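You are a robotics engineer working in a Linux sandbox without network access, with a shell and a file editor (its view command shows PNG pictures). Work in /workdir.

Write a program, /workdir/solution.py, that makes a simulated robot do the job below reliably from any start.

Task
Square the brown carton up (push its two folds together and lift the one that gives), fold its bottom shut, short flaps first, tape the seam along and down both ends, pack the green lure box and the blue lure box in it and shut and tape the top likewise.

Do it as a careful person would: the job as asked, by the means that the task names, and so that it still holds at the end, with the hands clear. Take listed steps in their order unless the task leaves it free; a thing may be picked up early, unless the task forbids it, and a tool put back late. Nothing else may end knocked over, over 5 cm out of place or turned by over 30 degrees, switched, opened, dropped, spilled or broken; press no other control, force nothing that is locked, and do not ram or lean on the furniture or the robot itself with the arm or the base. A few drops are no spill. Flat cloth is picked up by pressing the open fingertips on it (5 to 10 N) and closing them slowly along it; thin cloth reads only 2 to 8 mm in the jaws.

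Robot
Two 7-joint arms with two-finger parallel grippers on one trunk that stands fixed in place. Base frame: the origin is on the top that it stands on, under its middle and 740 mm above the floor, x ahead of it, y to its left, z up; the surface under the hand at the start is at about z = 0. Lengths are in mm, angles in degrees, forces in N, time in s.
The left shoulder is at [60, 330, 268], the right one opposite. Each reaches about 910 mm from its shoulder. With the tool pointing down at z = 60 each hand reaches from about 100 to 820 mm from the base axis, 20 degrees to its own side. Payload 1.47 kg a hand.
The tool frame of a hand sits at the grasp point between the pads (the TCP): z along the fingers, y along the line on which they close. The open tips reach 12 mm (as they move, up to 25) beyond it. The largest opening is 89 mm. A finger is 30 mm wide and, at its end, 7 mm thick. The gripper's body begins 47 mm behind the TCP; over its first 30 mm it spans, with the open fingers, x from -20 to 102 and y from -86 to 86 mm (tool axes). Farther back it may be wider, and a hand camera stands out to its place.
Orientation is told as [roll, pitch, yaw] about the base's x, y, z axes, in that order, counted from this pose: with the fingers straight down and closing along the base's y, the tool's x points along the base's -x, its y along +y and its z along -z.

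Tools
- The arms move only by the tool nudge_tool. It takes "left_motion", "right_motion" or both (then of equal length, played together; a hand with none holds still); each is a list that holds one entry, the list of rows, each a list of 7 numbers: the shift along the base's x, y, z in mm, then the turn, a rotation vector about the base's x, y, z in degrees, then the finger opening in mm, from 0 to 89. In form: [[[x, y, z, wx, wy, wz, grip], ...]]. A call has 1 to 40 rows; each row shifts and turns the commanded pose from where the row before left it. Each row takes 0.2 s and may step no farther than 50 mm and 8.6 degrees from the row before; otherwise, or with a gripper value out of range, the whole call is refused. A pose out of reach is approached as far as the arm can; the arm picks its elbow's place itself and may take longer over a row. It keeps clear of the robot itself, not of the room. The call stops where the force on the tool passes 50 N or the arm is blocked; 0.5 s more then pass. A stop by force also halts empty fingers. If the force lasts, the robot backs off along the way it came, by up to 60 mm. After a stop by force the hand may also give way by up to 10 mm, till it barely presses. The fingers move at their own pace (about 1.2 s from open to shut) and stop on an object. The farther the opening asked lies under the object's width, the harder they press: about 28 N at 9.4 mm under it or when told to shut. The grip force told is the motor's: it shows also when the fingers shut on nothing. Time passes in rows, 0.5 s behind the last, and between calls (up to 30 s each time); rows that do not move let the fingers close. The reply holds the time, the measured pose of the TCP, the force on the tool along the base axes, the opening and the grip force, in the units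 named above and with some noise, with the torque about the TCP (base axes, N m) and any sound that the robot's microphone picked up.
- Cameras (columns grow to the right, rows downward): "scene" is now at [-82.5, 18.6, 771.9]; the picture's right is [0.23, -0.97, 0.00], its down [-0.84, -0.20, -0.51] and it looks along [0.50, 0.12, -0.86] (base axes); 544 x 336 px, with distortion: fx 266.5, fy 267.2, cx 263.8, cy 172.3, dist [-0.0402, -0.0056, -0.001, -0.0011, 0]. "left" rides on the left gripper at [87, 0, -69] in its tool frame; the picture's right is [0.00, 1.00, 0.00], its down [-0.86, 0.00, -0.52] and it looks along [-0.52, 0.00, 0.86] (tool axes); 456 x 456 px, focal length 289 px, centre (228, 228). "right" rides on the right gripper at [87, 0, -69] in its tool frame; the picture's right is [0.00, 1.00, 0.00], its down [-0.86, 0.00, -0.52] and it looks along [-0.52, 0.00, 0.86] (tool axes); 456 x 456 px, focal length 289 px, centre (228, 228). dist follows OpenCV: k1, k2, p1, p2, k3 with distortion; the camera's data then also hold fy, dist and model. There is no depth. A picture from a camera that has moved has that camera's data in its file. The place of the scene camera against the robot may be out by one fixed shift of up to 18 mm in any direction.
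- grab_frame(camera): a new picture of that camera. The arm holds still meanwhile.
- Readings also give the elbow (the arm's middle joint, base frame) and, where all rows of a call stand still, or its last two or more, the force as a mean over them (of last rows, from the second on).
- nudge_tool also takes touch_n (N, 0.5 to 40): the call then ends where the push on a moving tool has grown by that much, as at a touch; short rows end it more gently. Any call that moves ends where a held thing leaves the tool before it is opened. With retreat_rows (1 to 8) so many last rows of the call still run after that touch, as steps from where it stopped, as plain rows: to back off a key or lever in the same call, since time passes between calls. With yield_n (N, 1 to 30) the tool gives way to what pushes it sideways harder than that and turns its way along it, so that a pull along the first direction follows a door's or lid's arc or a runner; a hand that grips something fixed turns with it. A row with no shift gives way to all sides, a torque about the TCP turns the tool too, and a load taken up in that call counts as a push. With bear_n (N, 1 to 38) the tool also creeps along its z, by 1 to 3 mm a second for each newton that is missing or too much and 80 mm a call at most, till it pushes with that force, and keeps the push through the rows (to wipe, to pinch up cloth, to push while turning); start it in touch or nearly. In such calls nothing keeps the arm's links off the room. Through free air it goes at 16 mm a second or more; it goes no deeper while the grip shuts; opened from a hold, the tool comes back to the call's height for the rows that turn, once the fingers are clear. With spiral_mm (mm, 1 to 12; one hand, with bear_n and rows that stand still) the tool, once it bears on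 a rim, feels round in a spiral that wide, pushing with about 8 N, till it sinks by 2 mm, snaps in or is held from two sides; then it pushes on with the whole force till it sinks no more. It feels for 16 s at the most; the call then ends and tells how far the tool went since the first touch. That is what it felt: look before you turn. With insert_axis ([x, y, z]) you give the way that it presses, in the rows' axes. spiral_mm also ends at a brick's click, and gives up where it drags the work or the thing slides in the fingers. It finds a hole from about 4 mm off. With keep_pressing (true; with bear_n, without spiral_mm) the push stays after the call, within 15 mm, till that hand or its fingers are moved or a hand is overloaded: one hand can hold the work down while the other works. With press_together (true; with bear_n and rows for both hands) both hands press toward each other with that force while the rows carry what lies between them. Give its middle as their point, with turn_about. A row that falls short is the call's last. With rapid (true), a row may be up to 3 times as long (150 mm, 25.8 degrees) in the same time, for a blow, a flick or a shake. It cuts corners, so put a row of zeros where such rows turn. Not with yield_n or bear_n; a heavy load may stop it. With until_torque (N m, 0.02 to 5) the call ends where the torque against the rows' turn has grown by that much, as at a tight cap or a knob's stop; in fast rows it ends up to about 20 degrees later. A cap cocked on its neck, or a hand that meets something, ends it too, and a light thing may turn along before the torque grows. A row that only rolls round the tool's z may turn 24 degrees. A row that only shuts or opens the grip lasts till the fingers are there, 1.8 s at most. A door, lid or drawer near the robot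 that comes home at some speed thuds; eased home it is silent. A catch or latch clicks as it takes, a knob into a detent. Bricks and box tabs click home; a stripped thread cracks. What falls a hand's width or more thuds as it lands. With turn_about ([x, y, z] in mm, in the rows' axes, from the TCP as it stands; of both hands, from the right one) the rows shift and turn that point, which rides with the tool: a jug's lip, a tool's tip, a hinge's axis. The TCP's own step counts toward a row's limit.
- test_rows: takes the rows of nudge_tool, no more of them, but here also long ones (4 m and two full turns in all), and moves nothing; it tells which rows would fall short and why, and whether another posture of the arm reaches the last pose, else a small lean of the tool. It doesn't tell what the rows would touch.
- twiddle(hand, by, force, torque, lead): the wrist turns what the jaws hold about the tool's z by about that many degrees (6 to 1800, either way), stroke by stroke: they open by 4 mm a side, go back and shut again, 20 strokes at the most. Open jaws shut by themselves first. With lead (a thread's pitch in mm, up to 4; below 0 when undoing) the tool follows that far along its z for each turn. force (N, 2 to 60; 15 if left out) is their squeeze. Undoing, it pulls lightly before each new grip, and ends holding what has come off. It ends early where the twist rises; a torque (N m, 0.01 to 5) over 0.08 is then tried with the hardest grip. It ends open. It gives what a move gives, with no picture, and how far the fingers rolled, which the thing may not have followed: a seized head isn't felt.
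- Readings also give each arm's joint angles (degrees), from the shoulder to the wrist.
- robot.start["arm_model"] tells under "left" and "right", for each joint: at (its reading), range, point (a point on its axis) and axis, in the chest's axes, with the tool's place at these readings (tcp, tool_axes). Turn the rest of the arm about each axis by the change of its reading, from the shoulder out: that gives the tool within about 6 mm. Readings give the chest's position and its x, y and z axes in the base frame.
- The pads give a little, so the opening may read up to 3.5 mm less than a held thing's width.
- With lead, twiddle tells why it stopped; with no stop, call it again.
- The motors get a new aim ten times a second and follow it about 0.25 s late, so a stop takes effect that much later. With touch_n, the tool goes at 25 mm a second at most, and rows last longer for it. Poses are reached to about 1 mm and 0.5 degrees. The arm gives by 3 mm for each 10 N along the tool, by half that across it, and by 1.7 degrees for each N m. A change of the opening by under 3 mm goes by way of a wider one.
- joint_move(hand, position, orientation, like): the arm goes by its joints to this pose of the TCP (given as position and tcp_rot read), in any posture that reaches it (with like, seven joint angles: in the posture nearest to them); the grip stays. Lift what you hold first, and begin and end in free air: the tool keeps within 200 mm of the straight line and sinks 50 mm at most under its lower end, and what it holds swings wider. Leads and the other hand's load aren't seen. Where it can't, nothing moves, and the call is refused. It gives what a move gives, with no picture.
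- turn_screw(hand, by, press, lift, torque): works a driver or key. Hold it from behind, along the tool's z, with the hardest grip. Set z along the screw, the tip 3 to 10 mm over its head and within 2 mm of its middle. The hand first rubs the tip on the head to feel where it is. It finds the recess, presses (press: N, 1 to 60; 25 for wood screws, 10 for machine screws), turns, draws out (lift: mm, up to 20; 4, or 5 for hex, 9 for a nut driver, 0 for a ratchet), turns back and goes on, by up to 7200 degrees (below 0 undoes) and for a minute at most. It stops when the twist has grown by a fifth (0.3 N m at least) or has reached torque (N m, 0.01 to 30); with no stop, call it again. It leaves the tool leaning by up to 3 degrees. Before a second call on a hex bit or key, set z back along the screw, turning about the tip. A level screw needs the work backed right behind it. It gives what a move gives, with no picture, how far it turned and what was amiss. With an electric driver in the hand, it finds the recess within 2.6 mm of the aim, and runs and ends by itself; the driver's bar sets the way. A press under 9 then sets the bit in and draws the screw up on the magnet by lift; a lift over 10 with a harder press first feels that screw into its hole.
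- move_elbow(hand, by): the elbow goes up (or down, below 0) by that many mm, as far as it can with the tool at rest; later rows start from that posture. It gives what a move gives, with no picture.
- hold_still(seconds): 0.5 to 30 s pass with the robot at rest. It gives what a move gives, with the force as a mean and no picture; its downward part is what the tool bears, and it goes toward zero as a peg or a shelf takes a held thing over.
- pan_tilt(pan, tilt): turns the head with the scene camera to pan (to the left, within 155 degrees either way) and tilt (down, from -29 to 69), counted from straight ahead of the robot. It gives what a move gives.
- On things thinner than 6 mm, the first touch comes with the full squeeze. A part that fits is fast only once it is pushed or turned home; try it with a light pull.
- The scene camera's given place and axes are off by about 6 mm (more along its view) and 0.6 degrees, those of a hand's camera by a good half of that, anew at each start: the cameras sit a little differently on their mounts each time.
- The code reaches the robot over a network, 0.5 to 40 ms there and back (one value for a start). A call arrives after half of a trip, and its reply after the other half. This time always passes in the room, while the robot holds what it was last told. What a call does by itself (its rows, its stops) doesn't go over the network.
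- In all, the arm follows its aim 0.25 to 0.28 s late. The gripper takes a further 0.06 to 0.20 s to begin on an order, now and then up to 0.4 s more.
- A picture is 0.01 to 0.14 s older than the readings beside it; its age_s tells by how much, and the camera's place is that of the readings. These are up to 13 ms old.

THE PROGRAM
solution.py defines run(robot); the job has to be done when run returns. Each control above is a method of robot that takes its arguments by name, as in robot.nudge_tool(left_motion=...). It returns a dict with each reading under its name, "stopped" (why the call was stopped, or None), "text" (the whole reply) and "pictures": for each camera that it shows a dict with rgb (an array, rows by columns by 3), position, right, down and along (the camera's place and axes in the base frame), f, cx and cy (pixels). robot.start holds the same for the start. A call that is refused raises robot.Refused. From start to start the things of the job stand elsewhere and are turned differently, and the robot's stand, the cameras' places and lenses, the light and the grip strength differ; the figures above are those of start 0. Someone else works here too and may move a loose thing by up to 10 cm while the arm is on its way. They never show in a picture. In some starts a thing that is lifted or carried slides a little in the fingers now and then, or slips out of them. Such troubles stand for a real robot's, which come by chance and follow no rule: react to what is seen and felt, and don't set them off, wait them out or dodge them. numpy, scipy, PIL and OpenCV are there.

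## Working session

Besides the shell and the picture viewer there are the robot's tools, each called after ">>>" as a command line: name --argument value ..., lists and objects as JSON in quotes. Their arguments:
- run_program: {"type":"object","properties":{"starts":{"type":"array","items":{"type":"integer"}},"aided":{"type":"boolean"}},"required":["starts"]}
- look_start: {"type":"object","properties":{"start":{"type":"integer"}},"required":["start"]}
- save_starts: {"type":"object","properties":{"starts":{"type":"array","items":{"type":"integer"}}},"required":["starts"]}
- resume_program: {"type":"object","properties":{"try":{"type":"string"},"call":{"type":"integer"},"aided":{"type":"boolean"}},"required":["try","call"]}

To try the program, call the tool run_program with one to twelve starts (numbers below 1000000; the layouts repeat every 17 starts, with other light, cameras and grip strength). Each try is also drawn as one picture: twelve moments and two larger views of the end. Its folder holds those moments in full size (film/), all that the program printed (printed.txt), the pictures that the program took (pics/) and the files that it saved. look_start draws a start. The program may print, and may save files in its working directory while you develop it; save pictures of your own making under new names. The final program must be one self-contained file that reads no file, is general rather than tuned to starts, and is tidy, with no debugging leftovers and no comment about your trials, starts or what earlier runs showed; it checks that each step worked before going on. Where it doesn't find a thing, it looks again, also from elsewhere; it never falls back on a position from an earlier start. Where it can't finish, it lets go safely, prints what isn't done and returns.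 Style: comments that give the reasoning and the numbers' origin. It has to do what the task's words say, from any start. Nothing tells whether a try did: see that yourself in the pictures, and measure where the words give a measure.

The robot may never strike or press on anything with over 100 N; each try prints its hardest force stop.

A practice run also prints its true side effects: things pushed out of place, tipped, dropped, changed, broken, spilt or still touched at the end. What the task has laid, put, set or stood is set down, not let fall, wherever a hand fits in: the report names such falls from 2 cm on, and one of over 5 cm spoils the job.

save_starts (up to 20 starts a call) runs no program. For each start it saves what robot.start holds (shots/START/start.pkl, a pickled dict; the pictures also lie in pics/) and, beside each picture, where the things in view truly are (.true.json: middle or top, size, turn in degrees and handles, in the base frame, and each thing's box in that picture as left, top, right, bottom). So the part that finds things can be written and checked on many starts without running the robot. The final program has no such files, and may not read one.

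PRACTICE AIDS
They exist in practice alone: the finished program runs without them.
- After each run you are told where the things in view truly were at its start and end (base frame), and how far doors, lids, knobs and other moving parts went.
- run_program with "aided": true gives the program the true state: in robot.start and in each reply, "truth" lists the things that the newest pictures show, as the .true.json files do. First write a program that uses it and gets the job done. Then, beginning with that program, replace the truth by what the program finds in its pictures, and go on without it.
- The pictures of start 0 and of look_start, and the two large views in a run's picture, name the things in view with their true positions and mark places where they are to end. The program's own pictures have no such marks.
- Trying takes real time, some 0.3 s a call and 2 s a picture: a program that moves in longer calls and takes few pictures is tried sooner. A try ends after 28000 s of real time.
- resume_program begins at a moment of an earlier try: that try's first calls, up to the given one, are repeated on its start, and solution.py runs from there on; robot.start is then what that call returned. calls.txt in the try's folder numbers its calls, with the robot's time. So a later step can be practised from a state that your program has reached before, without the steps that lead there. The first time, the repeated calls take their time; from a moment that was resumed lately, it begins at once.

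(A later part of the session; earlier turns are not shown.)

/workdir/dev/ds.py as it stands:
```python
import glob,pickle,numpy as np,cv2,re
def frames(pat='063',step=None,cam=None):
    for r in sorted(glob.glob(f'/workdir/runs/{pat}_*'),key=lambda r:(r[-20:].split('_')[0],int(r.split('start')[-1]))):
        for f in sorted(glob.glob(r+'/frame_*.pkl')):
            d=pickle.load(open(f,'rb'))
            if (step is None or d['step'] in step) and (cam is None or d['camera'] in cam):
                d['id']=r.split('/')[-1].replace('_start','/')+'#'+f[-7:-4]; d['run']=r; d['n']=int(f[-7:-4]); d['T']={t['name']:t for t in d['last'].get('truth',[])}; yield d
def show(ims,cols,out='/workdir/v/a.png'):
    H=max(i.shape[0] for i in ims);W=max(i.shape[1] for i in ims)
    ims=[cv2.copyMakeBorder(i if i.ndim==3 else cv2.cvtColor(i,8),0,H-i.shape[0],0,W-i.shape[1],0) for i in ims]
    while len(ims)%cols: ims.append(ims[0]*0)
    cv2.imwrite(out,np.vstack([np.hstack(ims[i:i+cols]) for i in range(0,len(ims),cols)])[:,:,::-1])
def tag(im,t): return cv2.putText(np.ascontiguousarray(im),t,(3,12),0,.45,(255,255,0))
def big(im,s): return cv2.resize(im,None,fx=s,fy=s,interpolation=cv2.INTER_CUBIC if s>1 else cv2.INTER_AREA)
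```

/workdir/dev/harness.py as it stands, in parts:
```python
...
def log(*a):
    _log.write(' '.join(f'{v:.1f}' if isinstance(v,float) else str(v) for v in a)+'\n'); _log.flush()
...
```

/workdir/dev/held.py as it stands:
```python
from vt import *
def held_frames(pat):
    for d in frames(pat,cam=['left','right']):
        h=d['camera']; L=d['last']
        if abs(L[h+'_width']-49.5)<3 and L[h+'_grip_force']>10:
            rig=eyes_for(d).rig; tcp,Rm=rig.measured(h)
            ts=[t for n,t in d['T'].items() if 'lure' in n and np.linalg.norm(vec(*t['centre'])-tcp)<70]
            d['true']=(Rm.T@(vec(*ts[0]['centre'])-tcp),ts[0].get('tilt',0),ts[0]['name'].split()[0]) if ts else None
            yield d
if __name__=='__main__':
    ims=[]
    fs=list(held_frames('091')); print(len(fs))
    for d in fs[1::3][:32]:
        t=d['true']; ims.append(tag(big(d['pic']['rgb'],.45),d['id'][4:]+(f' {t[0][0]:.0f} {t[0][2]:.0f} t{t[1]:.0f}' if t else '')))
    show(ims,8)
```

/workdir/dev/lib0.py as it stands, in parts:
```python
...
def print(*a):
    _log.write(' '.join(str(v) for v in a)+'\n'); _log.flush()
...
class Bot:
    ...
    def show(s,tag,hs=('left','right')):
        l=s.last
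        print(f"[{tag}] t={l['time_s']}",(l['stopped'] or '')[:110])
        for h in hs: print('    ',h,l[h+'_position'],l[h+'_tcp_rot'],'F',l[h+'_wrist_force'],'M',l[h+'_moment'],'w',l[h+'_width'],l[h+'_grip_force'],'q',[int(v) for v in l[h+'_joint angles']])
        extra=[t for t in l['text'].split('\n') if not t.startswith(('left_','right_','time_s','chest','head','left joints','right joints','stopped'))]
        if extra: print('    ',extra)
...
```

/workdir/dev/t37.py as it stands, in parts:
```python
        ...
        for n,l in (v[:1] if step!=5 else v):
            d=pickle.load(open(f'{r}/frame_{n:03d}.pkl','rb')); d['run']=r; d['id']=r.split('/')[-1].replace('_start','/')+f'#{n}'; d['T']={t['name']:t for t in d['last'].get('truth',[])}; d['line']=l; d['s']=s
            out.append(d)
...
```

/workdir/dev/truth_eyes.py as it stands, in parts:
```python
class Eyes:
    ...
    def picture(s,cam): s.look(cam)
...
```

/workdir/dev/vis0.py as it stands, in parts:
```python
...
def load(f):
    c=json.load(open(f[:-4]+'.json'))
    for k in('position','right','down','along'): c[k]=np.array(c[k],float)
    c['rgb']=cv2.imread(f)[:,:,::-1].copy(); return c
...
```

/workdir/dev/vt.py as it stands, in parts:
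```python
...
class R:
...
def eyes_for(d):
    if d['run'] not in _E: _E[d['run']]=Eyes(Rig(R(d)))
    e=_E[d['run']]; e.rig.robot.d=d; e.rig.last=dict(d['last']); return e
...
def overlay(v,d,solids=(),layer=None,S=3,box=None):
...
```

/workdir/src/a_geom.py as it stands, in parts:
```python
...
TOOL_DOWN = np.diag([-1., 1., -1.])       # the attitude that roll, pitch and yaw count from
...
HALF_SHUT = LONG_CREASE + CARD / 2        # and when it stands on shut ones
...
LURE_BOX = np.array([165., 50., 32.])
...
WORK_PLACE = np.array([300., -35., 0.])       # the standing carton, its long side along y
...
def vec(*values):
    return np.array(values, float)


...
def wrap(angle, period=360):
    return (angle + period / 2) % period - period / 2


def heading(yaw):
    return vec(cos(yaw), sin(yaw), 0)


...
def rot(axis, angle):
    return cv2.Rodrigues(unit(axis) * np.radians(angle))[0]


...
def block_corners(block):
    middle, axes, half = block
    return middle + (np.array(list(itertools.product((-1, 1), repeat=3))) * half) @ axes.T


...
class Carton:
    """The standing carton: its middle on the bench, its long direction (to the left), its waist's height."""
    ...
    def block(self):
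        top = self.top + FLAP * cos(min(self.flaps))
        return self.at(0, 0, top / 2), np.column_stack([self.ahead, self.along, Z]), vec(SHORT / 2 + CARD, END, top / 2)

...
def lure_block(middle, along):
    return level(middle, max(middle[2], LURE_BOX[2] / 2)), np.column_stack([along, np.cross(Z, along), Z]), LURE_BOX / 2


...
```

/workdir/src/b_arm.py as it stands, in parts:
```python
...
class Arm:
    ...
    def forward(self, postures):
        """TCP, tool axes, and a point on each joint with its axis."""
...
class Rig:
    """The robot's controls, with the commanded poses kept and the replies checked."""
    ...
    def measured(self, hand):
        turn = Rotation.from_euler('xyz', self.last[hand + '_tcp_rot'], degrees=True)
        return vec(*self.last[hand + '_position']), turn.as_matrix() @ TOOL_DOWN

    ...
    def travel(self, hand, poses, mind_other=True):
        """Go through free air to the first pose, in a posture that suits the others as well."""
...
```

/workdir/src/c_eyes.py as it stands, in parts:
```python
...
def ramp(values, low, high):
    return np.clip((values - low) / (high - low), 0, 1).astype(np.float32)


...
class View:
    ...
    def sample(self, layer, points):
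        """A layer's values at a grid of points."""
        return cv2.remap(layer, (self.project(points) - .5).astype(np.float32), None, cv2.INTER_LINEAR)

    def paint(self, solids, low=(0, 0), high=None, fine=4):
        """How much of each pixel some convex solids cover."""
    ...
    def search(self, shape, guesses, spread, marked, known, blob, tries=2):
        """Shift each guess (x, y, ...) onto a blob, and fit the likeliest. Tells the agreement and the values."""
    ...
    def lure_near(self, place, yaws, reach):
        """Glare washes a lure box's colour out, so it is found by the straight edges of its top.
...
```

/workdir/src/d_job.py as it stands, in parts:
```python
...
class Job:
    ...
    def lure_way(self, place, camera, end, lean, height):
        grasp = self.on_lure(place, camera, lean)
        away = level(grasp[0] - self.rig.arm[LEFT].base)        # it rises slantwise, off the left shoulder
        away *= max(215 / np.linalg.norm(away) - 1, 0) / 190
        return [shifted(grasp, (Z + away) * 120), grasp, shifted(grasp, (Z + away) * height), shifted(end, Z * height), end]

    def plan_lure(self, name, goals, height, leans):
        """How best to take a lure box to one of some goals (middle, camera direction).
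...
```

View /workdir/v/a.png

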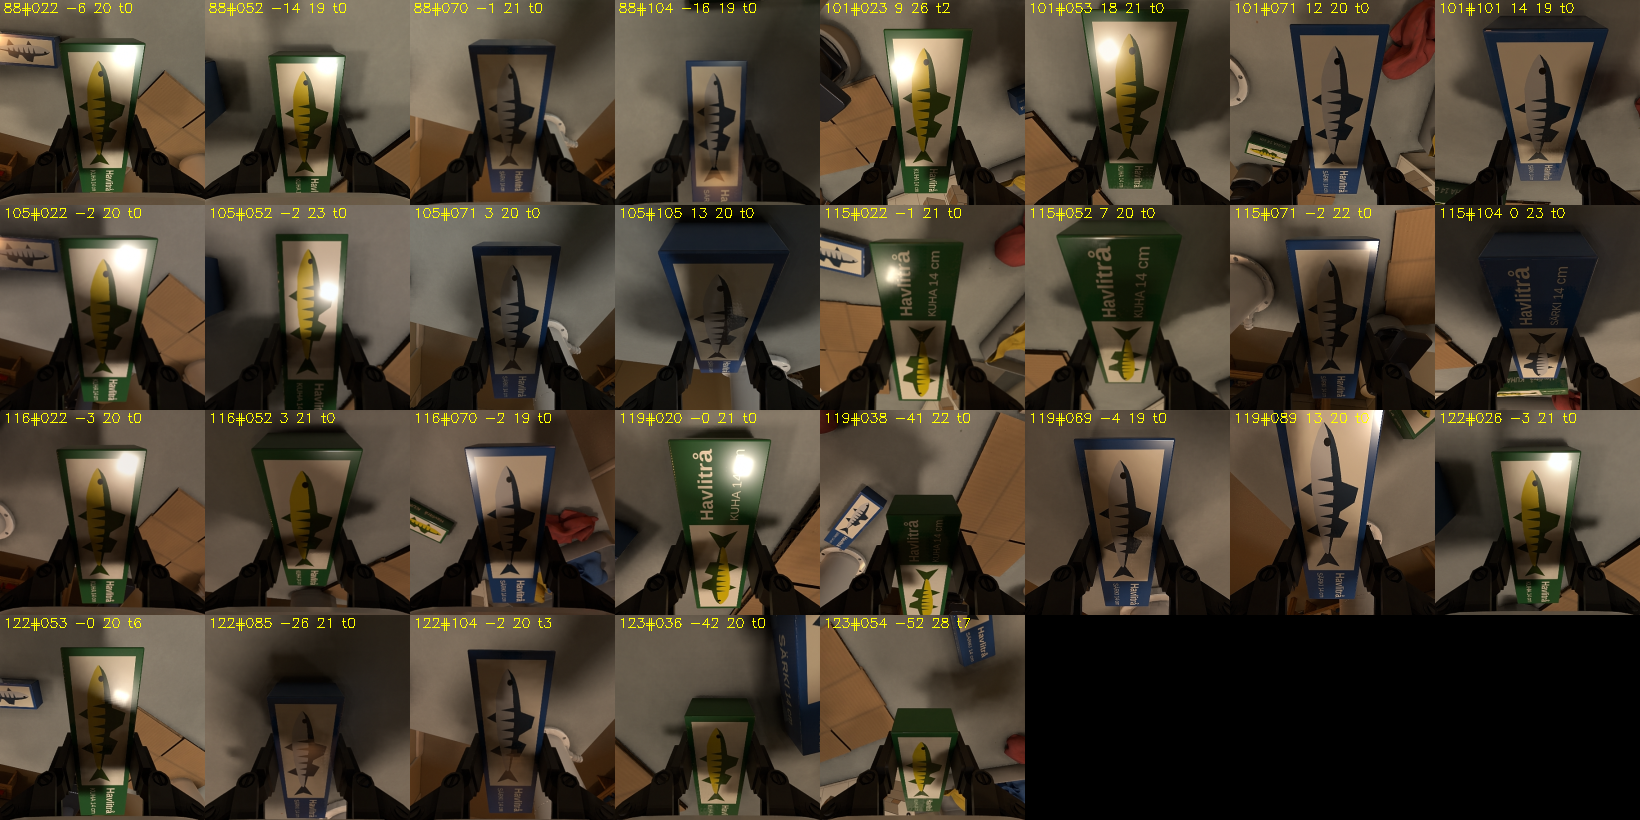

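```bash
cd /workdir/dev; cat > t2.py <<'E'
from held import *
def lure_held(self,name,tool):
    def contrast(slid,tilt,sunk=0):
        axes=tool[1]@rot(Y,tilt)
        painted=self.paint([block_corners((tool[0]+tool[1]@vec(0,0,12+sunk)+axes@vec(slid,0,8),axes,LURE_BOX/2))],fine=1)
        k=np.ones((9,9))
        bands=[band*self.seen for band in(painted-cv2.erode(painted,k),cv2.dilate(painted,k)-painted)]
        inner,outer=[(band*self.colour[name]).sum()/(band.sum()+1) for band in bands]
        return inner-outer
    return max((contrast(*h),*h) for h in itertools.product(range(-60,31,3),range(-24,25,4)))
for d in held_frames(sys.argv[1]):
    if not d['true']: print(d['id'],'no truth'); continue
    e=eyes_for(d); e.correction,e.bench=d['cal']; v=e.picture(d['camera'],arms=False); t=time.time()
    tool=e.rig.measured(d['camera'])
    r=lure_held(v,d['true'][2],tool); lean=np.degrees(np.arccos(-tool[1][2,2]))
    print(d['id'][4:],d['true'][2][0],f"true {d['true'][0][0]:4.0f} z{d['true'][0][2]:3.0f} t{max(d['true'][1],lean):3.0f} | {r[0]:.2f} {r[1]:4d} {r[2]:4d}",end='\n' if d['n']%2==0 else '     ')
print(time.time()-t)
E
python3 t2.py 091 | cut -c1-150
```

```text
88#020 g true   -6 z 21 t  0 | 0.35   -3  -12
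88#022 g true   -6 z 20 t  0 | 0.34   -3  -12
88#036 g true   30 z 20 t  0 | 0.31  -42   20
88#038 g true   31 z 19 t  0 | 0.29  -42   20
88#052 g true  -14 z 19 t  5 | 0.37  -12   -4
88#054 g true  -15 z 19 t  5 | 0.36  -12  -20
88#068 b true   -1 z 21 t  0 | 0.18   -6  -12
88#070 b true   -1 z 21 t  0 | 0.25   -9  -12
88#086 b true   39 z 20 t  0 | 0.25   18   -4
88#088 b true   39 z 21 t  0 | 0.22   24   -4
88#104 b true  -16 z 19 t 20 | 0.24  -18  -24
88#106 b true  -16 z 19 t 19 | 0.12  -18  -12
101#021 g true    9 z 21 t  0 | 0.56    3    0     101#023 g true    9 z 26 t  2 | 0.44    3   -8     101#037 g true   18 z 21 t  0 | 0.50   24    0  
105#022 g true   -2 z 20 t  0 | 0.54    0   -4
105#036 g true  -44 z 21 t  0 | 0.69  -42   -4
105#038 g true  -44 z 20 t  0 | 0.58  -45    0
105#052 g true   -2 z 23 t 17 | 0.52    3  -16
105#054 g true   -1 z 23 t 17 | 0.55    3  -16
105#069 b true    3 z 21 t  0 | 0.41   -6   -4     105#071 b true    3 z 20 t  0 | 0.37   -6   -4     105#087 b true   40 z 21 t  0 | 0.29   18    0  
115#022 g true   -1 z 21 t  0 | 0.34   -3  -20
115#036 g true  -15 z 20 t  0 | 0.31  -15  -20
115#038 g true  -15 z 20 t  0 | 0.27  -15  -24
115#052 g true    7 z 20 t 11 | 0.25    6   -4
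115#054 g true    8 z 20 t 12 | 0.17    6   -4
115#069 b true   -2 z 22 t  0 | 0.44   18   -4     115#071 b true   -2 z 22 t  0 | 0.45   -3    0     115#087 b true  -28 z 21 t  0 | 0.58  -27   -4  
115#106 b true    0 z 23 t 15 | 0.30   -3   12
116#020 g true   -4 z 20 t  0 | 0.37   -6    4
116#022 g true   -3 z 20 t  0 | 0.33   -6    4
116#036 g true    5 z 21 t  0 | 0.47    6    0
116#038 g true    5 z 20 t  0 | 0.42    6  -12
116#052 g true    3 z 21 t 12 | 0.32   24    8
116#054 g true    3 z 27 t 10 | 0.30   -3    4
116#068 b true   -3 z 20 t  0 | 0.37   -6    4
116#070 b true   -2 z 19 t  0 | 0.40   -6    0
116#084 b true  -40 z 20 t  0 | 0.43  -42    4
116#086 b true  -41 z 20 t  0 | 0.28  -51    4
119#020 g true   -0 z 21 t  1 | 0.67    0    0
119#022 g true    0 z 21 t  0 | 0.70    0    0
119#036 g true  -41 z 22 t  0 | 0.71  -42    0
119#038 g true  -41 z 22 t  0 | 0.72  -45    0
119#052 g true   -9 z 20 t  7 | 0.67   -9   -4
119#054 g true   -9 z 19 t  8 | 0.63   -9   -4
119#069 b true   -4 z 19 t  0 | 0.44    3    0     119#071 b true   -4 z 20 t  0 | 0.50    3    0     119#087 b true   12 z 20 t  0 | 0.35   27    0  
122#028 g true   -3 z 21 t  0 | 0.55   -3   -4
122#051 g true   -1 z 20 t  6 | 0.44    0   -8     122#053 g true   -0 z 20 t  6 | 0.38    0   -8     122#067 b true   -6 z 21 t  0 | 0.27   -9    0  
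122#104 b true   -2 z 20 t  3 | 0.28   -3  -12
123#020 g true   -8 z 20 t  0 | 0.36   -6    4
123#022 g true   -8 z 20 t  0 | 0.34   -6    4
123#036 g true  -42 z 20 t  0 | 0.44  -39    0
123#038 g true  -42 z 20 t  0 | 0.46  -39   -4
123#052 g true  -52 z 28 t  7 | 0.47  -48   -4
123#054 g true  -52 z 28 t  7 | 0.42  -45  -20
0.0909109115600586
```

```bash
cd /workdir/runs; for f in 0{63,64,66,67,73,74,75,77,80,82,83,84,85,86,88}*/log.txt; do awk -v f=${f%/*} '/^=====/{s=$2} /^#/{p2=p; p=$0} /TROUBLE.*(held thing left|has slipped out|has slid|landed on)/{print f,"step",s,substr(p2,1,42),"|",substr(p,1,40),"|",substr($0,9,45)}' $f; done | sed 's/  */ /g; s/nudge //g; s/_start/\//' | cut -c1-170 | grep -v "on something by" | head -60
```

```text
063/11 step 9 #114 269s R [ 224 -514 32] F[-0.9 | #115 271s R [ 240 -506 162] F[-0. | stopped in row 7 (right hand): the held thing
063/4 step 11 #240 455s L [184 162 75] F[-0.5 -0. | #241 457s L [184 160 47] F[ 0.1 - | the fingers landed on something beside the gr
063/4 step 11 #250 469s L [182 158 77] F[ 0.1 0. | #251 471s L [183 160 47] F[ 0.7 - | the fingers landed on something beside the gr
063/4 step 11 #260 482s L [184 159 76] F[1.2 0.5 | #261 485s L [184 160 47] F[ 0.2 - | the fingers landed on something beside the gr
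063/4 step 11 #270 496s L [181 159 76] F[ 0.2 -0. | #271 498s L [183 159 47] F[-0.3 - | the fingers landed on something beside the gr
063/4 step 11 #280 510s L [183 161 76] F[ 0.8 1. | #281 512s L [183 160 48] F[0.1 0. | the fingers landed on something beside the gr
067/18 step 10 #309 584s L [271 313 79] F[ 0.1 0. | #310 587s L [270 314 47] F[ 0.3 - | the fingers landed on something beside the bl
067/18 step 10 #327 611s L [274 382 78] F[ 0.4 -0. | #328 613s L [297 343 80] F[ 0.1 | stopped in row 4 (left hand): the held thing 
067/26 step 7 #158 334s pic right blue@[255,330,16]y-124 | #159 337s R [ 241 -528 203] F[ 0. | stopped in row 11 (right hand): the held thin
067/27 step 1 #16 20s R [240 187 84] F[ 0.2 -0.1 | #17 23s R [240 187 47] F[-0.1 -1. | the fingers landed on something beside the gr
073/33 step 1 #19 25s L [291 331 80] F[-0.1 -1.2 | #20 26s L [291 331 62] F[1. 0.5 | stopped in row 1 (left hand): the held thing 
073/35 step 8 #311 589s R [100 126 80] F[ 0.4 -0. | #312 592s R [100 129 40] F[-0.7 - | the fingers landed on something beside the gr
073/40 step 8 #375 680s pic scene bbf:89.7 blue@[218,293 | #376 683s joint L [396 202 528] F[ 0.4 - | what the right hand held has slipped out ["('
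073/43 step 9 #287 551s L [275 324 226] F[-0.2 -0. | #288 552s L [277 299 227] F[-0.3 | stopped in row 3 (left hand): the held thing 
074/37 step 1 #37 56s R [200 44 81] F[-0.9 -0.4 | #38 58s R [199 43 47] F[-0.9 0. | the fingers landed on something beside the gr
074/37 step 1 #52 78s R [293 17 79] F[-0.5 0.8 | #53 78s R [265 31 79] F[-3.1 1. | stopped in row 3 (right hand): the held thing
074/47 step 8 #396 720s L [262 318 78] F[0.4 0. | #397 723s L [264 316 47] F[ 0. - | the fingers landed on something beside the gr
074/47 step 8 #413 750s R [237 260 36] F[ 0. 0. | #414 754s R [260 250 224] F[-0.2 | stopped in row 7 (right hand): the held thing
074/52 step 8 #376 684s R [300 -27 234] F[ 0.2 -0. | #377 686s R [300 -26 194] F[ 0.2 - | the lure box has landed on something ["('turn
074/52 step 8 #401 734s R [299 -27 235] F[-0.2 -0. | #402 736s R [300 -26 194] F[ 0.1 - | the lure box has landed on something ["('turn
074/52 step 8 #426 782s R [298 -27 233] F[ 0.3 0. | #427 785s R [299 -26 194] F[-0.4 - | the lure box has landed on something ["('turn
075/36 step 1 #20 30s R [278 251 81] F[-0.5 0.5 | #21 32s R [277 252 47] F[-0.5 -0. | the fingers landed on something beside the bl
075/54 step 6 #242 483s R [ 298 -282 277] F[-0.5 | #243 485s R [ 295 -365 333] F[-0. | stopped in row 9 (right hand): the held thing
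075/55 step 1 #22 33s R [220 120 78] F[ 0.7 0.7 | #23 35s R [ 69 120 77] F[0.7 0.8 | stopped in row 6 (right hand): the held thing
075/57 step 6 #199 406s R [305 124 344] F[ 0.7 5. | #200 410s R [308 5 362] F[ 1.1 - | stopped in row 17 (right hand): the held thin
075/60 step 6 #223 454s R [ 296 -286 276] F[ 0.5 | #224 456s R [ 292 -374 351] F[-0. | stopped in row 9 (right hand): the held thing
075/62 step 1 #23 37s R [225 159 78] F[-0.4 -0.2 | #24 39s R [171 164 80] F[ 0.2 -0. | stopped in row 7 (right hand): the held thing
075/62 step 1 #39 62s R [174 181 79] F[ 0.1 -0.1 | #40 63s R [174 181 69] F[ 0.6 -0. | stopped in row 4 (right hand): the held thing
075/62 step 6 #171 358s pic right blue@[273,327,16]y38t0 | #172 360s R [ 238 -510 155] F[-0. | stopped in row 7 (right hand): the held thing
077/70 step 1 #23 33s R [274 250 78] F[ 0. 0.1 | #24 35s R [266 314 78] F[ 0.8 -0. | stopped in row 5 (right hand): the held thing
077/74 step 1 #21 31s L [263 74 39] F[-0.2 0.6 | #22 33s L [263 74 80] F[ 0.4 0. | stopped in row 2 (left hand): the held thing 
080/76 step 1 #40 64s L [313 117 78] F[ 0.4 -0.6 | #41 65s L [307 117 78] F[ 1.1 -0. | stopped in row 2 (left hand): the held thing 
080/76 step 6 #179 386s pic right blue@[263,314,16]y0t0 | #180 388s R [ 242 -531 168] F[0. | OUBLE stopped in row 7 (right hand): the held
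082/76 step 6 #391 856s pic right blue@[262,314,16]y-1t0 | #392 859s R [ 245 -526 202] F[-0. | take stopped in row 11 (right hand): the held
082/79 step 6 #221 482s R [ 264 -220 340] F[ 0.2 | #222 486s joint R [ 298 -316 373] F[ 0. | stopped (right hand): the held thing left the
082/79 step 6 #332 691s pic right blue@[273,328,16]y38t0 | #333 694s R [ 246 -528 201] F[ 0. | take stopped in row 9 (right hand): the held 
083/83 step 6 #262 482s pic right blue@[269,315,16]y180t | #263 485s R [ 245 -530 202] F[-0. | take stopped in row 11 (right hand): the held
083/83 step 6 #290 518s pic right blue@[269,315,16]y180t | #291 520s R [ 243 -529 196] F[ 0. | OUBLE stopped in row 9 (right hand): the held
084/88 step 6 #195 396s joint R [ 305 -216 414] F[-0.1 | #196 396s pic right bbf:90.3 blue@[235,2 | the tape gun has slid in the fingers ["('tape
084/91 step 1 #22 32s L [264 79 79] F[-0.2 -0.5 | #23 34s L [101 106 80] F[-0.5 -0. | what the left hand held has slipped out ['fol
084/91 step 6 #149 316s pic right blue@[218,293,16]y-147 | #150 318s R [ 247 -531 190] F[ 0. | stopped in row 8 (right hand): the held thing
084/94 step 9 #311 579s L [246 332 83] F[ 0. -0. | #312 582s L [247 331 47] F[-0.2 - | the fingers landed on something beside the bl
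084/95 step 9 #329 604s L [296 345 57] F[ 0.5 0. | #330 605s L [296 345 54] F[-1.1 | the lure box has landed on something ["('pack
084/97 step 6 #286 593s R [297 127 344] F[ 0.5 5. | #287 596s R [298 94 376] F[ 0.1 - | stopped in row 9 (right hand): the held thing
085/84 step 6 #134 254s pic right blue@[270,318,16]y-150 | #135 256s R [ 160 -516 189] F[ 0. | OUBLE stopped in row 8 (right hand): the held
085/85 step 1 #40 63s R [303 147 78] F[-0.3 -0.1 | #41 64s R [173 194 78] F[-1.3 0. | what the right hand held has slipped out ['fo
086/101 step 11 #480 911s joint R [ 178 -493 362] F[ 0.6 | #481 913s joint R [ 163 -523 201] F[-0. | what the right hand held has slipped out ["('
086/105 step 6 #204 400s joint R [ 306 -215 413] F[-0.7 | #205 400s pic right bbf:90.3 blue@[236,2 | the tape gun has slid in the fingers ["('tape
086/105 step 6 #230 436s pic right blue@[236,240,16]y90t0 | #231 438s R [ 242 -537 180] F[-0. | stopped in row 8 (right hand): the held thing
088/112 step 8 #270 525s R [176 181 80] F[-0.7 0. | #271 527s R [175 181 46] F[ 0.6 - | the fingers landed on something beside the gr
088/112 step 9 #306 589s L [296 346 58] F[ 0.1 -0. | #307 590s L [296 345 54] F[ 0.2 - | the lure box has landed on something ["('pack
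088/112 step 9 #328 623s L [296 345 57] F[ 0. 0. | #329 624s L [297 345 56] F[-0.1 | the lure box has landed on something ["('pack
088/115 step 11 #426 795s R [ 308 -284 204] F[-0.1 | #427 798s R [ 307 -400 350] F[-1. | what the right hand held has slipped out ["('
088/119 step 11 #382 733s pic right blue@[304,-47,55]y121t | #383 735s R [ 172 -527 161] F[-0. | stopped in row 7 (right hand): the held thing
088/122 step 1 #23 31s R [202 46 82] F[-0.2 0.6 | #24 34s R [201 45 47] F[-0.8 0. | the fingers landed on something beside the gr
```

```bash
cd /workdir/dev; cat > t2.py <<'E'
from held import *
def lure_held(self,tool,k):
    warmth=cv2.GaussianBlur(self.light*k+self.tint[...,0],(0,0),1)
    t=np.linspace(0,1,20)[:,None]
    length,width,height=LURE_BOX/2
    edges=np.array([vec(length-3,side*width,-height)-X*45*t for side in(1,-1)]+[vec(length,-20,-height)+Y*40*t])
    out=np.array([Y,-Y,X])[:,None]*1.7
    def share(slid,tilt,sunk):
        inner,outer=(self.sample(warmth,tool[0]+((edges+out*s+vec(slid,0,20+sunk))@rot(Y,tilt).T)@tool[1].T) for s in(-1,1))
        return ramp(outer-inner,.05,.2).mean(axis=1).min()
    return max((share(*h),*h) for h in itertools.product(range(-14,11,2),range(-12,13,3),(0,5)))
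res=[]
for d in held_frames(sys.argv[1]):
    if not d['true']: continue
    e=eyes_for(d); e.correction,e.bench=d['cal']; v=e.picture(d['camera'],arms=False); t=time.time()
    tool=e.rig.measured(d['camera'])
    lean=np.degrees(np.arccos(-tool[1][2,2]))
    res.append((d['true'][0][0],max(d['true'][1],lean),d['id'][4:],[lure_held(v,tool,k)[0] for k in(0,.3,.6)]))
print(time.time()-t)
for i,r in enumerate(sorted(res)): print(f'{r[2]} {r[0]:.0f} t{r[1]:.0f}:',*[f'{x*10:.0f}' for x in r[3]],end='\n' if i%5==4 else ' | ')
E
python3 t2.py 091
```

```text
0.05582451820373535
123#054 -52 t7: 1 1 3 | 123#052 -52 t7: 0 1 4 | 105#036 -44 t0: 0 1 3 | 105#038 -44 t0: 0 1 2 | 123#036 -42 t0: 0 0 2
123#038 -42 t0: 1 2 3 | 119#036 -41 t0: 0 0 2 | 119#038 -41 t0: 0 0 1 | 116#086 -41 t0: 0 0 2 | 116#084 -40 t0: 0 0 3
115#087 -28 t0: 4 7 8 | 115#089 -27 t0: 2 4 5 | 122#087 -26 t0: 1 3 3 | 122#085 -26 t0: 0 5 7 | 101#085 -20 t0: 0 2 4
101#087 -19 t0: 2 1 1 | 88#106 -16 t19: 0 2 2 | 88#104 -16 t20: 0 2 2 | 115#038 -15 t0: 0 1 1 | 115#036 -15 t0: 1 2 3
88#054 -15 t5: 4 5 4 | 88#052 -14 t5: 4 4 4 | 119#052 -9 t7: 7 6 6 | 119#054 -9 t8: 10 9 8 | 123#020 -8 t0: 0 1 2
123#022 -8 t0: 2 3 3 | 122#069 -6 t0: 3 10 10 | 122#067 -6 t0: 1 1 3 | 88#022 -6 t0: 3 3 3 | 88#020 -6 t0: 5 4 5
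119#069 -4 t0: 6 7 6 | 116#020 -4 t0: 3 3 4 | 119#071 -4 t0: 8 7 7 | 116#022 -3 t0: 3 3 5 | 122#026 -3 t0: 9 8 9
122#028 -3 t0: 8 9 10 | 116#068 -3 t0: 0 2 3 | 105#020 -3 t0: 5 6 6 | 116#070 -2 t0: 2 2 2 | 105#022 -2 t0: 6 7 9
122#104 -2 t3: 3 10 10 | 105#052 -2 t17: 4 5 5 | 115#071 -2 t0: 7 8 8 | 115#069 -2 t0: 7 7 7 | 88#070 -1 t0: 4 10 10
122#102 -1 t3: 5 9 10 | 105#054 -1 t17: 3 7 7 | 119#107 -1 t5: 3 5 6 | 88#068 -1 t0: 5 9 10 | 119#105 -1 t5: 3 4 5
115#022 -1 t0: 0 1 2 | 122#051 -1 t6: 7 5 4 | 115#020 -1 t0: 1 2 3 | 122#053 -0 t6: 6 7 8 | 119#020 -0 t1: 9 9 9
119#022 0 t0: 10 10 10 | 115#106 0 t15: 9 9 9 | 115#104 0 t15: 8 8 9 | 116#054 3 t10: 4 4 5 | 116#052 3 t12: 6 6 7
105#071 3 t0: 2 5 6 | 105#069 3 t0: 2 5 7 | 116#038 5 t0: 2 2 2 | 116#036 5 t0: 2 2 2 | 115#052 7 t11: 1 1 2
115#054 8 t12: 0 1 1 | 101#023 9 t2: 9 10 10 | 101#021 9 t0: 10 10 9 | 101#069 12 t0: 3 4 4 | 101#071 12 t0: 4 4 4
119#087 12 t0: 1 3 4 | 105#107 12 t19: 2 4 5 | 119#089 13 t0: 1 3 4 | 105#105 13 t19: 3 5 5 | 101#103 14 t10: 2 4 6
101#101 14 t10: 3 3 4 | 101#055 17 t1: 10 10 10 | 101#039 18 t0: 10 10 10 | 101#053 18 t2: 10 7 7 | 101#037 18 t0: 9 8 7
88#036 30 t0: 2 3 4 | 88#038 31 t0: 1 2 3 | 105#089 39 t0: 1 3 4 | 88#088 39 t0: 2 4 5 | 88#086 39 t0: 2 4 5
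105#087 40 t0: 1 4 6 | 
```

```bash
cd /workdir/dev; cat > t2.py <<'E'
from held import *
def lure_held(self,tool,k):
    points=np.array([[tool[0]+tool[1]@vec(x,y,4) for y in range(-18,19,2)] for x in range(66,96)])
    warmth=cv2.blur(self.sample(cv2.blur(self.light*k+self.tint[...,0],(3,3)),points),(3,1))
    s=ramp(warmth[3:]-warmth[:-3],.08,.2).mean(axis=1)
    return s.max(),s.argmax()+67.5-82.5
res=[]
for d in held_frames(sys.argv[1]):
    if not d['true']: continue
    e=eyes_for(d); e.correction,e.bench=d['cal']; v=e.picture(d['camera'],arms=False); t=time.time()
    tool=e.rig.measured(d['camera'])
    lean=np.degrees(np.arccos(-tool[1][2,2]))
    if max(d['true'][1],lean)<8 and tool[0][2]<60: res.append((d['true'][0][0],max(d['true'][1],lean),d['id'][4:],[lure_held(v,tool,k) for k in(0,.3,.6)]))
for i,r in enumerate(sorted(res)): print(f'{r[2]} {r[0]:.0f}:',*[f'{x[0]*10:.0f}' for x in r[3]],f'@{r[3][1][1]:.0f}',end='\n' if i%5==4 else ' | ')
E
python3 t2.py 091
```

```text
123#052 -52: 0 0 0 @-15 | 105#036 -44: 0 0 1 @-15 | 123#036 -42: 0 0 0 @-15 | 119#036 -41: 0 0 0 @-15 | 116#084 -40: 0 0 0 @-15
115#087 -28: 0 9 10 @-15 | 122#085 -26: 4 8 9 @-15 | 101#085 -20: 0 0 0 @-15 | 115#036 -15: 8 9 9 @-11 | 88#052 -14: 10 9 9 @-7
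119#052 -9: 10 10 10 @-5 | 123#020 -8: 7 9 9 @-1 | 122#067 -6: 7 10 10 @-6 | 88#020 -6: 10 9 9 @-1 | 119#069 -4: 9 10 10 @5
116#020 -4: 10 9 9 @-1 | 122#026 -3: 9 8 10 @3 | 116#068 -3: 10 9 10 @1 | 105#020 -3: 10 9 10 @2 | 115#069 -2: 10 9 10 @0
122#102 -1: 9 10 10 @-1 | 88#068 -1: 6 10 10 @-6 | 119#105 -1: 10 7 6 @8 | 122#051 -1: 10 10 10 @3 | 115#020 -1: 10 10 10 @-3
119#020 -0: 10 9 9 @2 | 105#069 3: 9 10 10 @-5 | 116#036 5: 10 10 10 @7 | 101#021 9: 10 8 9 @4 | 101#069 12: 10 10 10 @1
119#087 12: 0 2 3 @-15 | 101#053 18: 10 7 6 @11 | 101#037 18: 10 10 9 @11 | 88#036 30: 1 2 4 @-15 | 88#086 39: 2 5 6 @-4
105#087 40: 1 5 7 @-8 | 
```

```bash
cd /workdir/dev; cat > t3.py <<'E'
from vt import *
import re
errs=[];hov=[]
for f in sorted(glob.glob('/workdir/runs/0[89]*/log.txt')+glob.glob('/workdir/runs/07[3-7]*/log.txt')):
    L=open(f).read().split('\n'); last=None
    for a,b in zip(L,L[1:]):
        m=re.match(r' *> find_lure (\w+) \(([\d.]+) \[ *([-\d.]+) +([-\d.]+).*y([-\d.]+)',b)
        if m:
            t=re.search(m[1][:5].replace('blue','blue')+r'@\[(-?\d+),(-?\d+),(\d+)\]y(-?\d+)',a)
            if t and int(t[3])<18 and float(m[2])>.55:
                u=heading(float(t[4])); e=vec(float(m[3])-int(t[1]),float(m[4])-int(t[2]),0)
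                errs.append((abs(e@u),abs(np.cross(u,e)[2]),abs(wrap(float(m[5])-float(t[4]),180)),float(m[2]),f.split('/')[-2].replace('_start','/')+a.split()[0],m[1]))
        if '> lure_below' in b and ' 16. ]' in b or '> lure_below' in b and 'None' in b: hov.append((f[:-8],int(a.split()[0][1:])))
E=np.array([e[:4] for e in errs]); print(len(E),np.percentile(E[:,:3],[50,95,99,100],axis=0).T)
seen=set()
for e in errs:
    if (e[0]>28 or e[1]>20 or e[2]>11) and e[4].split('#')[0] not in seen: seen.add(e[4].split('#')[0]); print(np.array(e[:3]).round(),e[3:],end=' | ')
print()
out=[]
for r,n in hov[-260:]:
    d=pickle.load(open(f'{r}/frame_{n:03d}.pkl','rb')); d['run']=r
    e=eyes_for(d); e.correction,e.bench=d['cal']; v=e.picture(d['camera']); tcp=e.rig.measured(d['camera'])[0]
    ts=[t for t in d['last'].get('truth',[]) if 'lure' in t['name']]
    if not ts: continue
    t=min(ts,key=lambda t:np.linalg.norm(vec(*t['centre'])-tcp))
    s,m,a=v.lure_near(vec(*t['centre']),t['yaw']+np.arange(-14,15,2),(36,24))
    out.append((round(float(s),2),r.split('/')[-1].replace('_start','/')+f'#{n}',int(np.linalg.norm(m-t['centre']))))
print(np.percentile([o[0] for o in out],[0,5,25,50])*100,sorted(out)[:8],sorted(out,key=lambda o:-o[2])[:5])
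E
python3 t3.py
```

```text
2423 [[ 4.2 14.4 22.5 36.1]
 [ 4.3 18.5 23.  35. ]
 [ 1.   3.   6.   9. ]]
[ 9. 22.  2.] (0.91, '073/38#5', 'green') | [ 8. 22.  2.] (0.91, '074/38#5', 'green') | [ 0. 21.  1.] (0.85, '074/49#32', 'blue') | [13. 34.  3.] (0.79, '074/50#14', 'blue') | [11. 24.  1.] (0.79, '074/52#5', 'green') | [ 6. 26.  2.] (0.86, '075/56#5', 'green') | [22. 24.  1.] (0.87, '075/62#15', 'blue') | [35.  5.  1.] (0.86, '080/75#6', 'blue') | [ 6. 23.  2.] (0.63, '080/78#55', 'blue') | [12. 23.  0.] (0.87, '080/79#15', 'blue') | [22. 25.  0.] (0.84, '081/75#5', 'green') | [23. 25.  0.] (0.85, '082/75#5', 'green') | [ 7. 23.  1.] (0.63, '082/78#55', 'blue') | [11. 30.  3.] (0.82, '082/79#15', 'blue') | [ 9. 29.  2.] (0.85, '083/90#5', 'green') | [ 7. 20.  0.] (0.84, '084/92#6', 'blue') | [ 8. 21.  2.] (0.81, '084/94#6', 'blue') | [ 2. 22.  1.] (0.89, '084/98#13', 'green') | [15. 28.  2.] (0.87, '084/99#6', 'blue') | [12. 22.  1.] (0.91, '088/115#5', 'green') | [ 8. 21.  2.] (0.8, '088/118#14', 'blue') | [12. 22.  1.] (0.9, '091/115#5', 'green') | 
[64. 71. 79. 85.] [(0.64, '086/110#19', 5), (0.66, '077/68#19', 5), (0.66, '086/100#19', 6), (0.66, '091/88#100', 4), (0.67, '088/122#52', 7), (0.68, '084/92#512', 7), (0.69, '082/82#18', 4), (0.69, '083/88#18', 2)] [(0.73, '080/75#19', 26), (0.77, '082/75#19', 26), (0.78, '091/101#81', 12), (0.8, '091/101#97', 12), (0.75, '075/36#309', 10)]
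```

```bash
cd /workdir/dev; cat > t4.py <<'E'
from vt import *
exec(open('/workdir/src/d_job.py').read())
d=next(frames('090')); d['last']['right_width']=0
job=Job(R(d)); rig=job.rig; rig.things=dict(d['things']); rig.things['carton']=Carton(WORK_PLACE,Y,HALF_SHUT).block(); rig.things['green']=lure_block(vec(304,-46,24),heading(120))
m,a=vec(161,157,16),heading(31); rig.things['blue']=lure_block(m,a)
job.eyes.lure=lambda n:(m,a)
mid,al=vec(300,-35,56),heading(120)
plan=job.plan_lure('blue',[(mid-Y*6*s,al*s) for s in(1,-1)],190,(0,)); print(plan[:4])
_,hand,cam,lean,end=plan
way=job.lure_way(m,cam,end,lean,190); print(way[0][0])
def jm(self,hand,q):
    tcp,tool=[p[0] for p in self.arm[hand].forward(q[None])[:2]]; print(q)
    self.last[hand+'_joint angles']=q; self.last[hand+'_position']=tcp; self.last[hand+'_tcp_rot']=Rotation.from_matrix(tool@TOOL_DOWN.T).as_euler('xyz',degrees=True); return True
Rig.joint_move=jm; rig.travel(hand,way); rig.last[hand+'_width']=80
tcp,A=rig.measured(hand)
pic=dict(rgb=np.full((456,456,3),128,np.uint8),position=tcp+A@vec(87,0,-69),right=A@Y,down=A@vec(-.856,0,-.518),along=A@vec(-.518,0,.856),f=289,cx=228,cy=228)
rig.call=lambda c,camera:dict(pictures={camera:pic})
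v=job.eyes.picture(hand); d2=dict(pic=pic,id='x')
show([overlay(v,d2,[block_corners(rig.things['blue'])],S=2)],1)
E
python3 t4.py
```

```text
(np.float64(11.938517936296195), 'left', array([-0.9, -0.5, -0. ]), 0)
[165.7 148.9 156. ]
[124.9 -90.8 -52.2 164.3 -53.4 100.4 -36.6]
```

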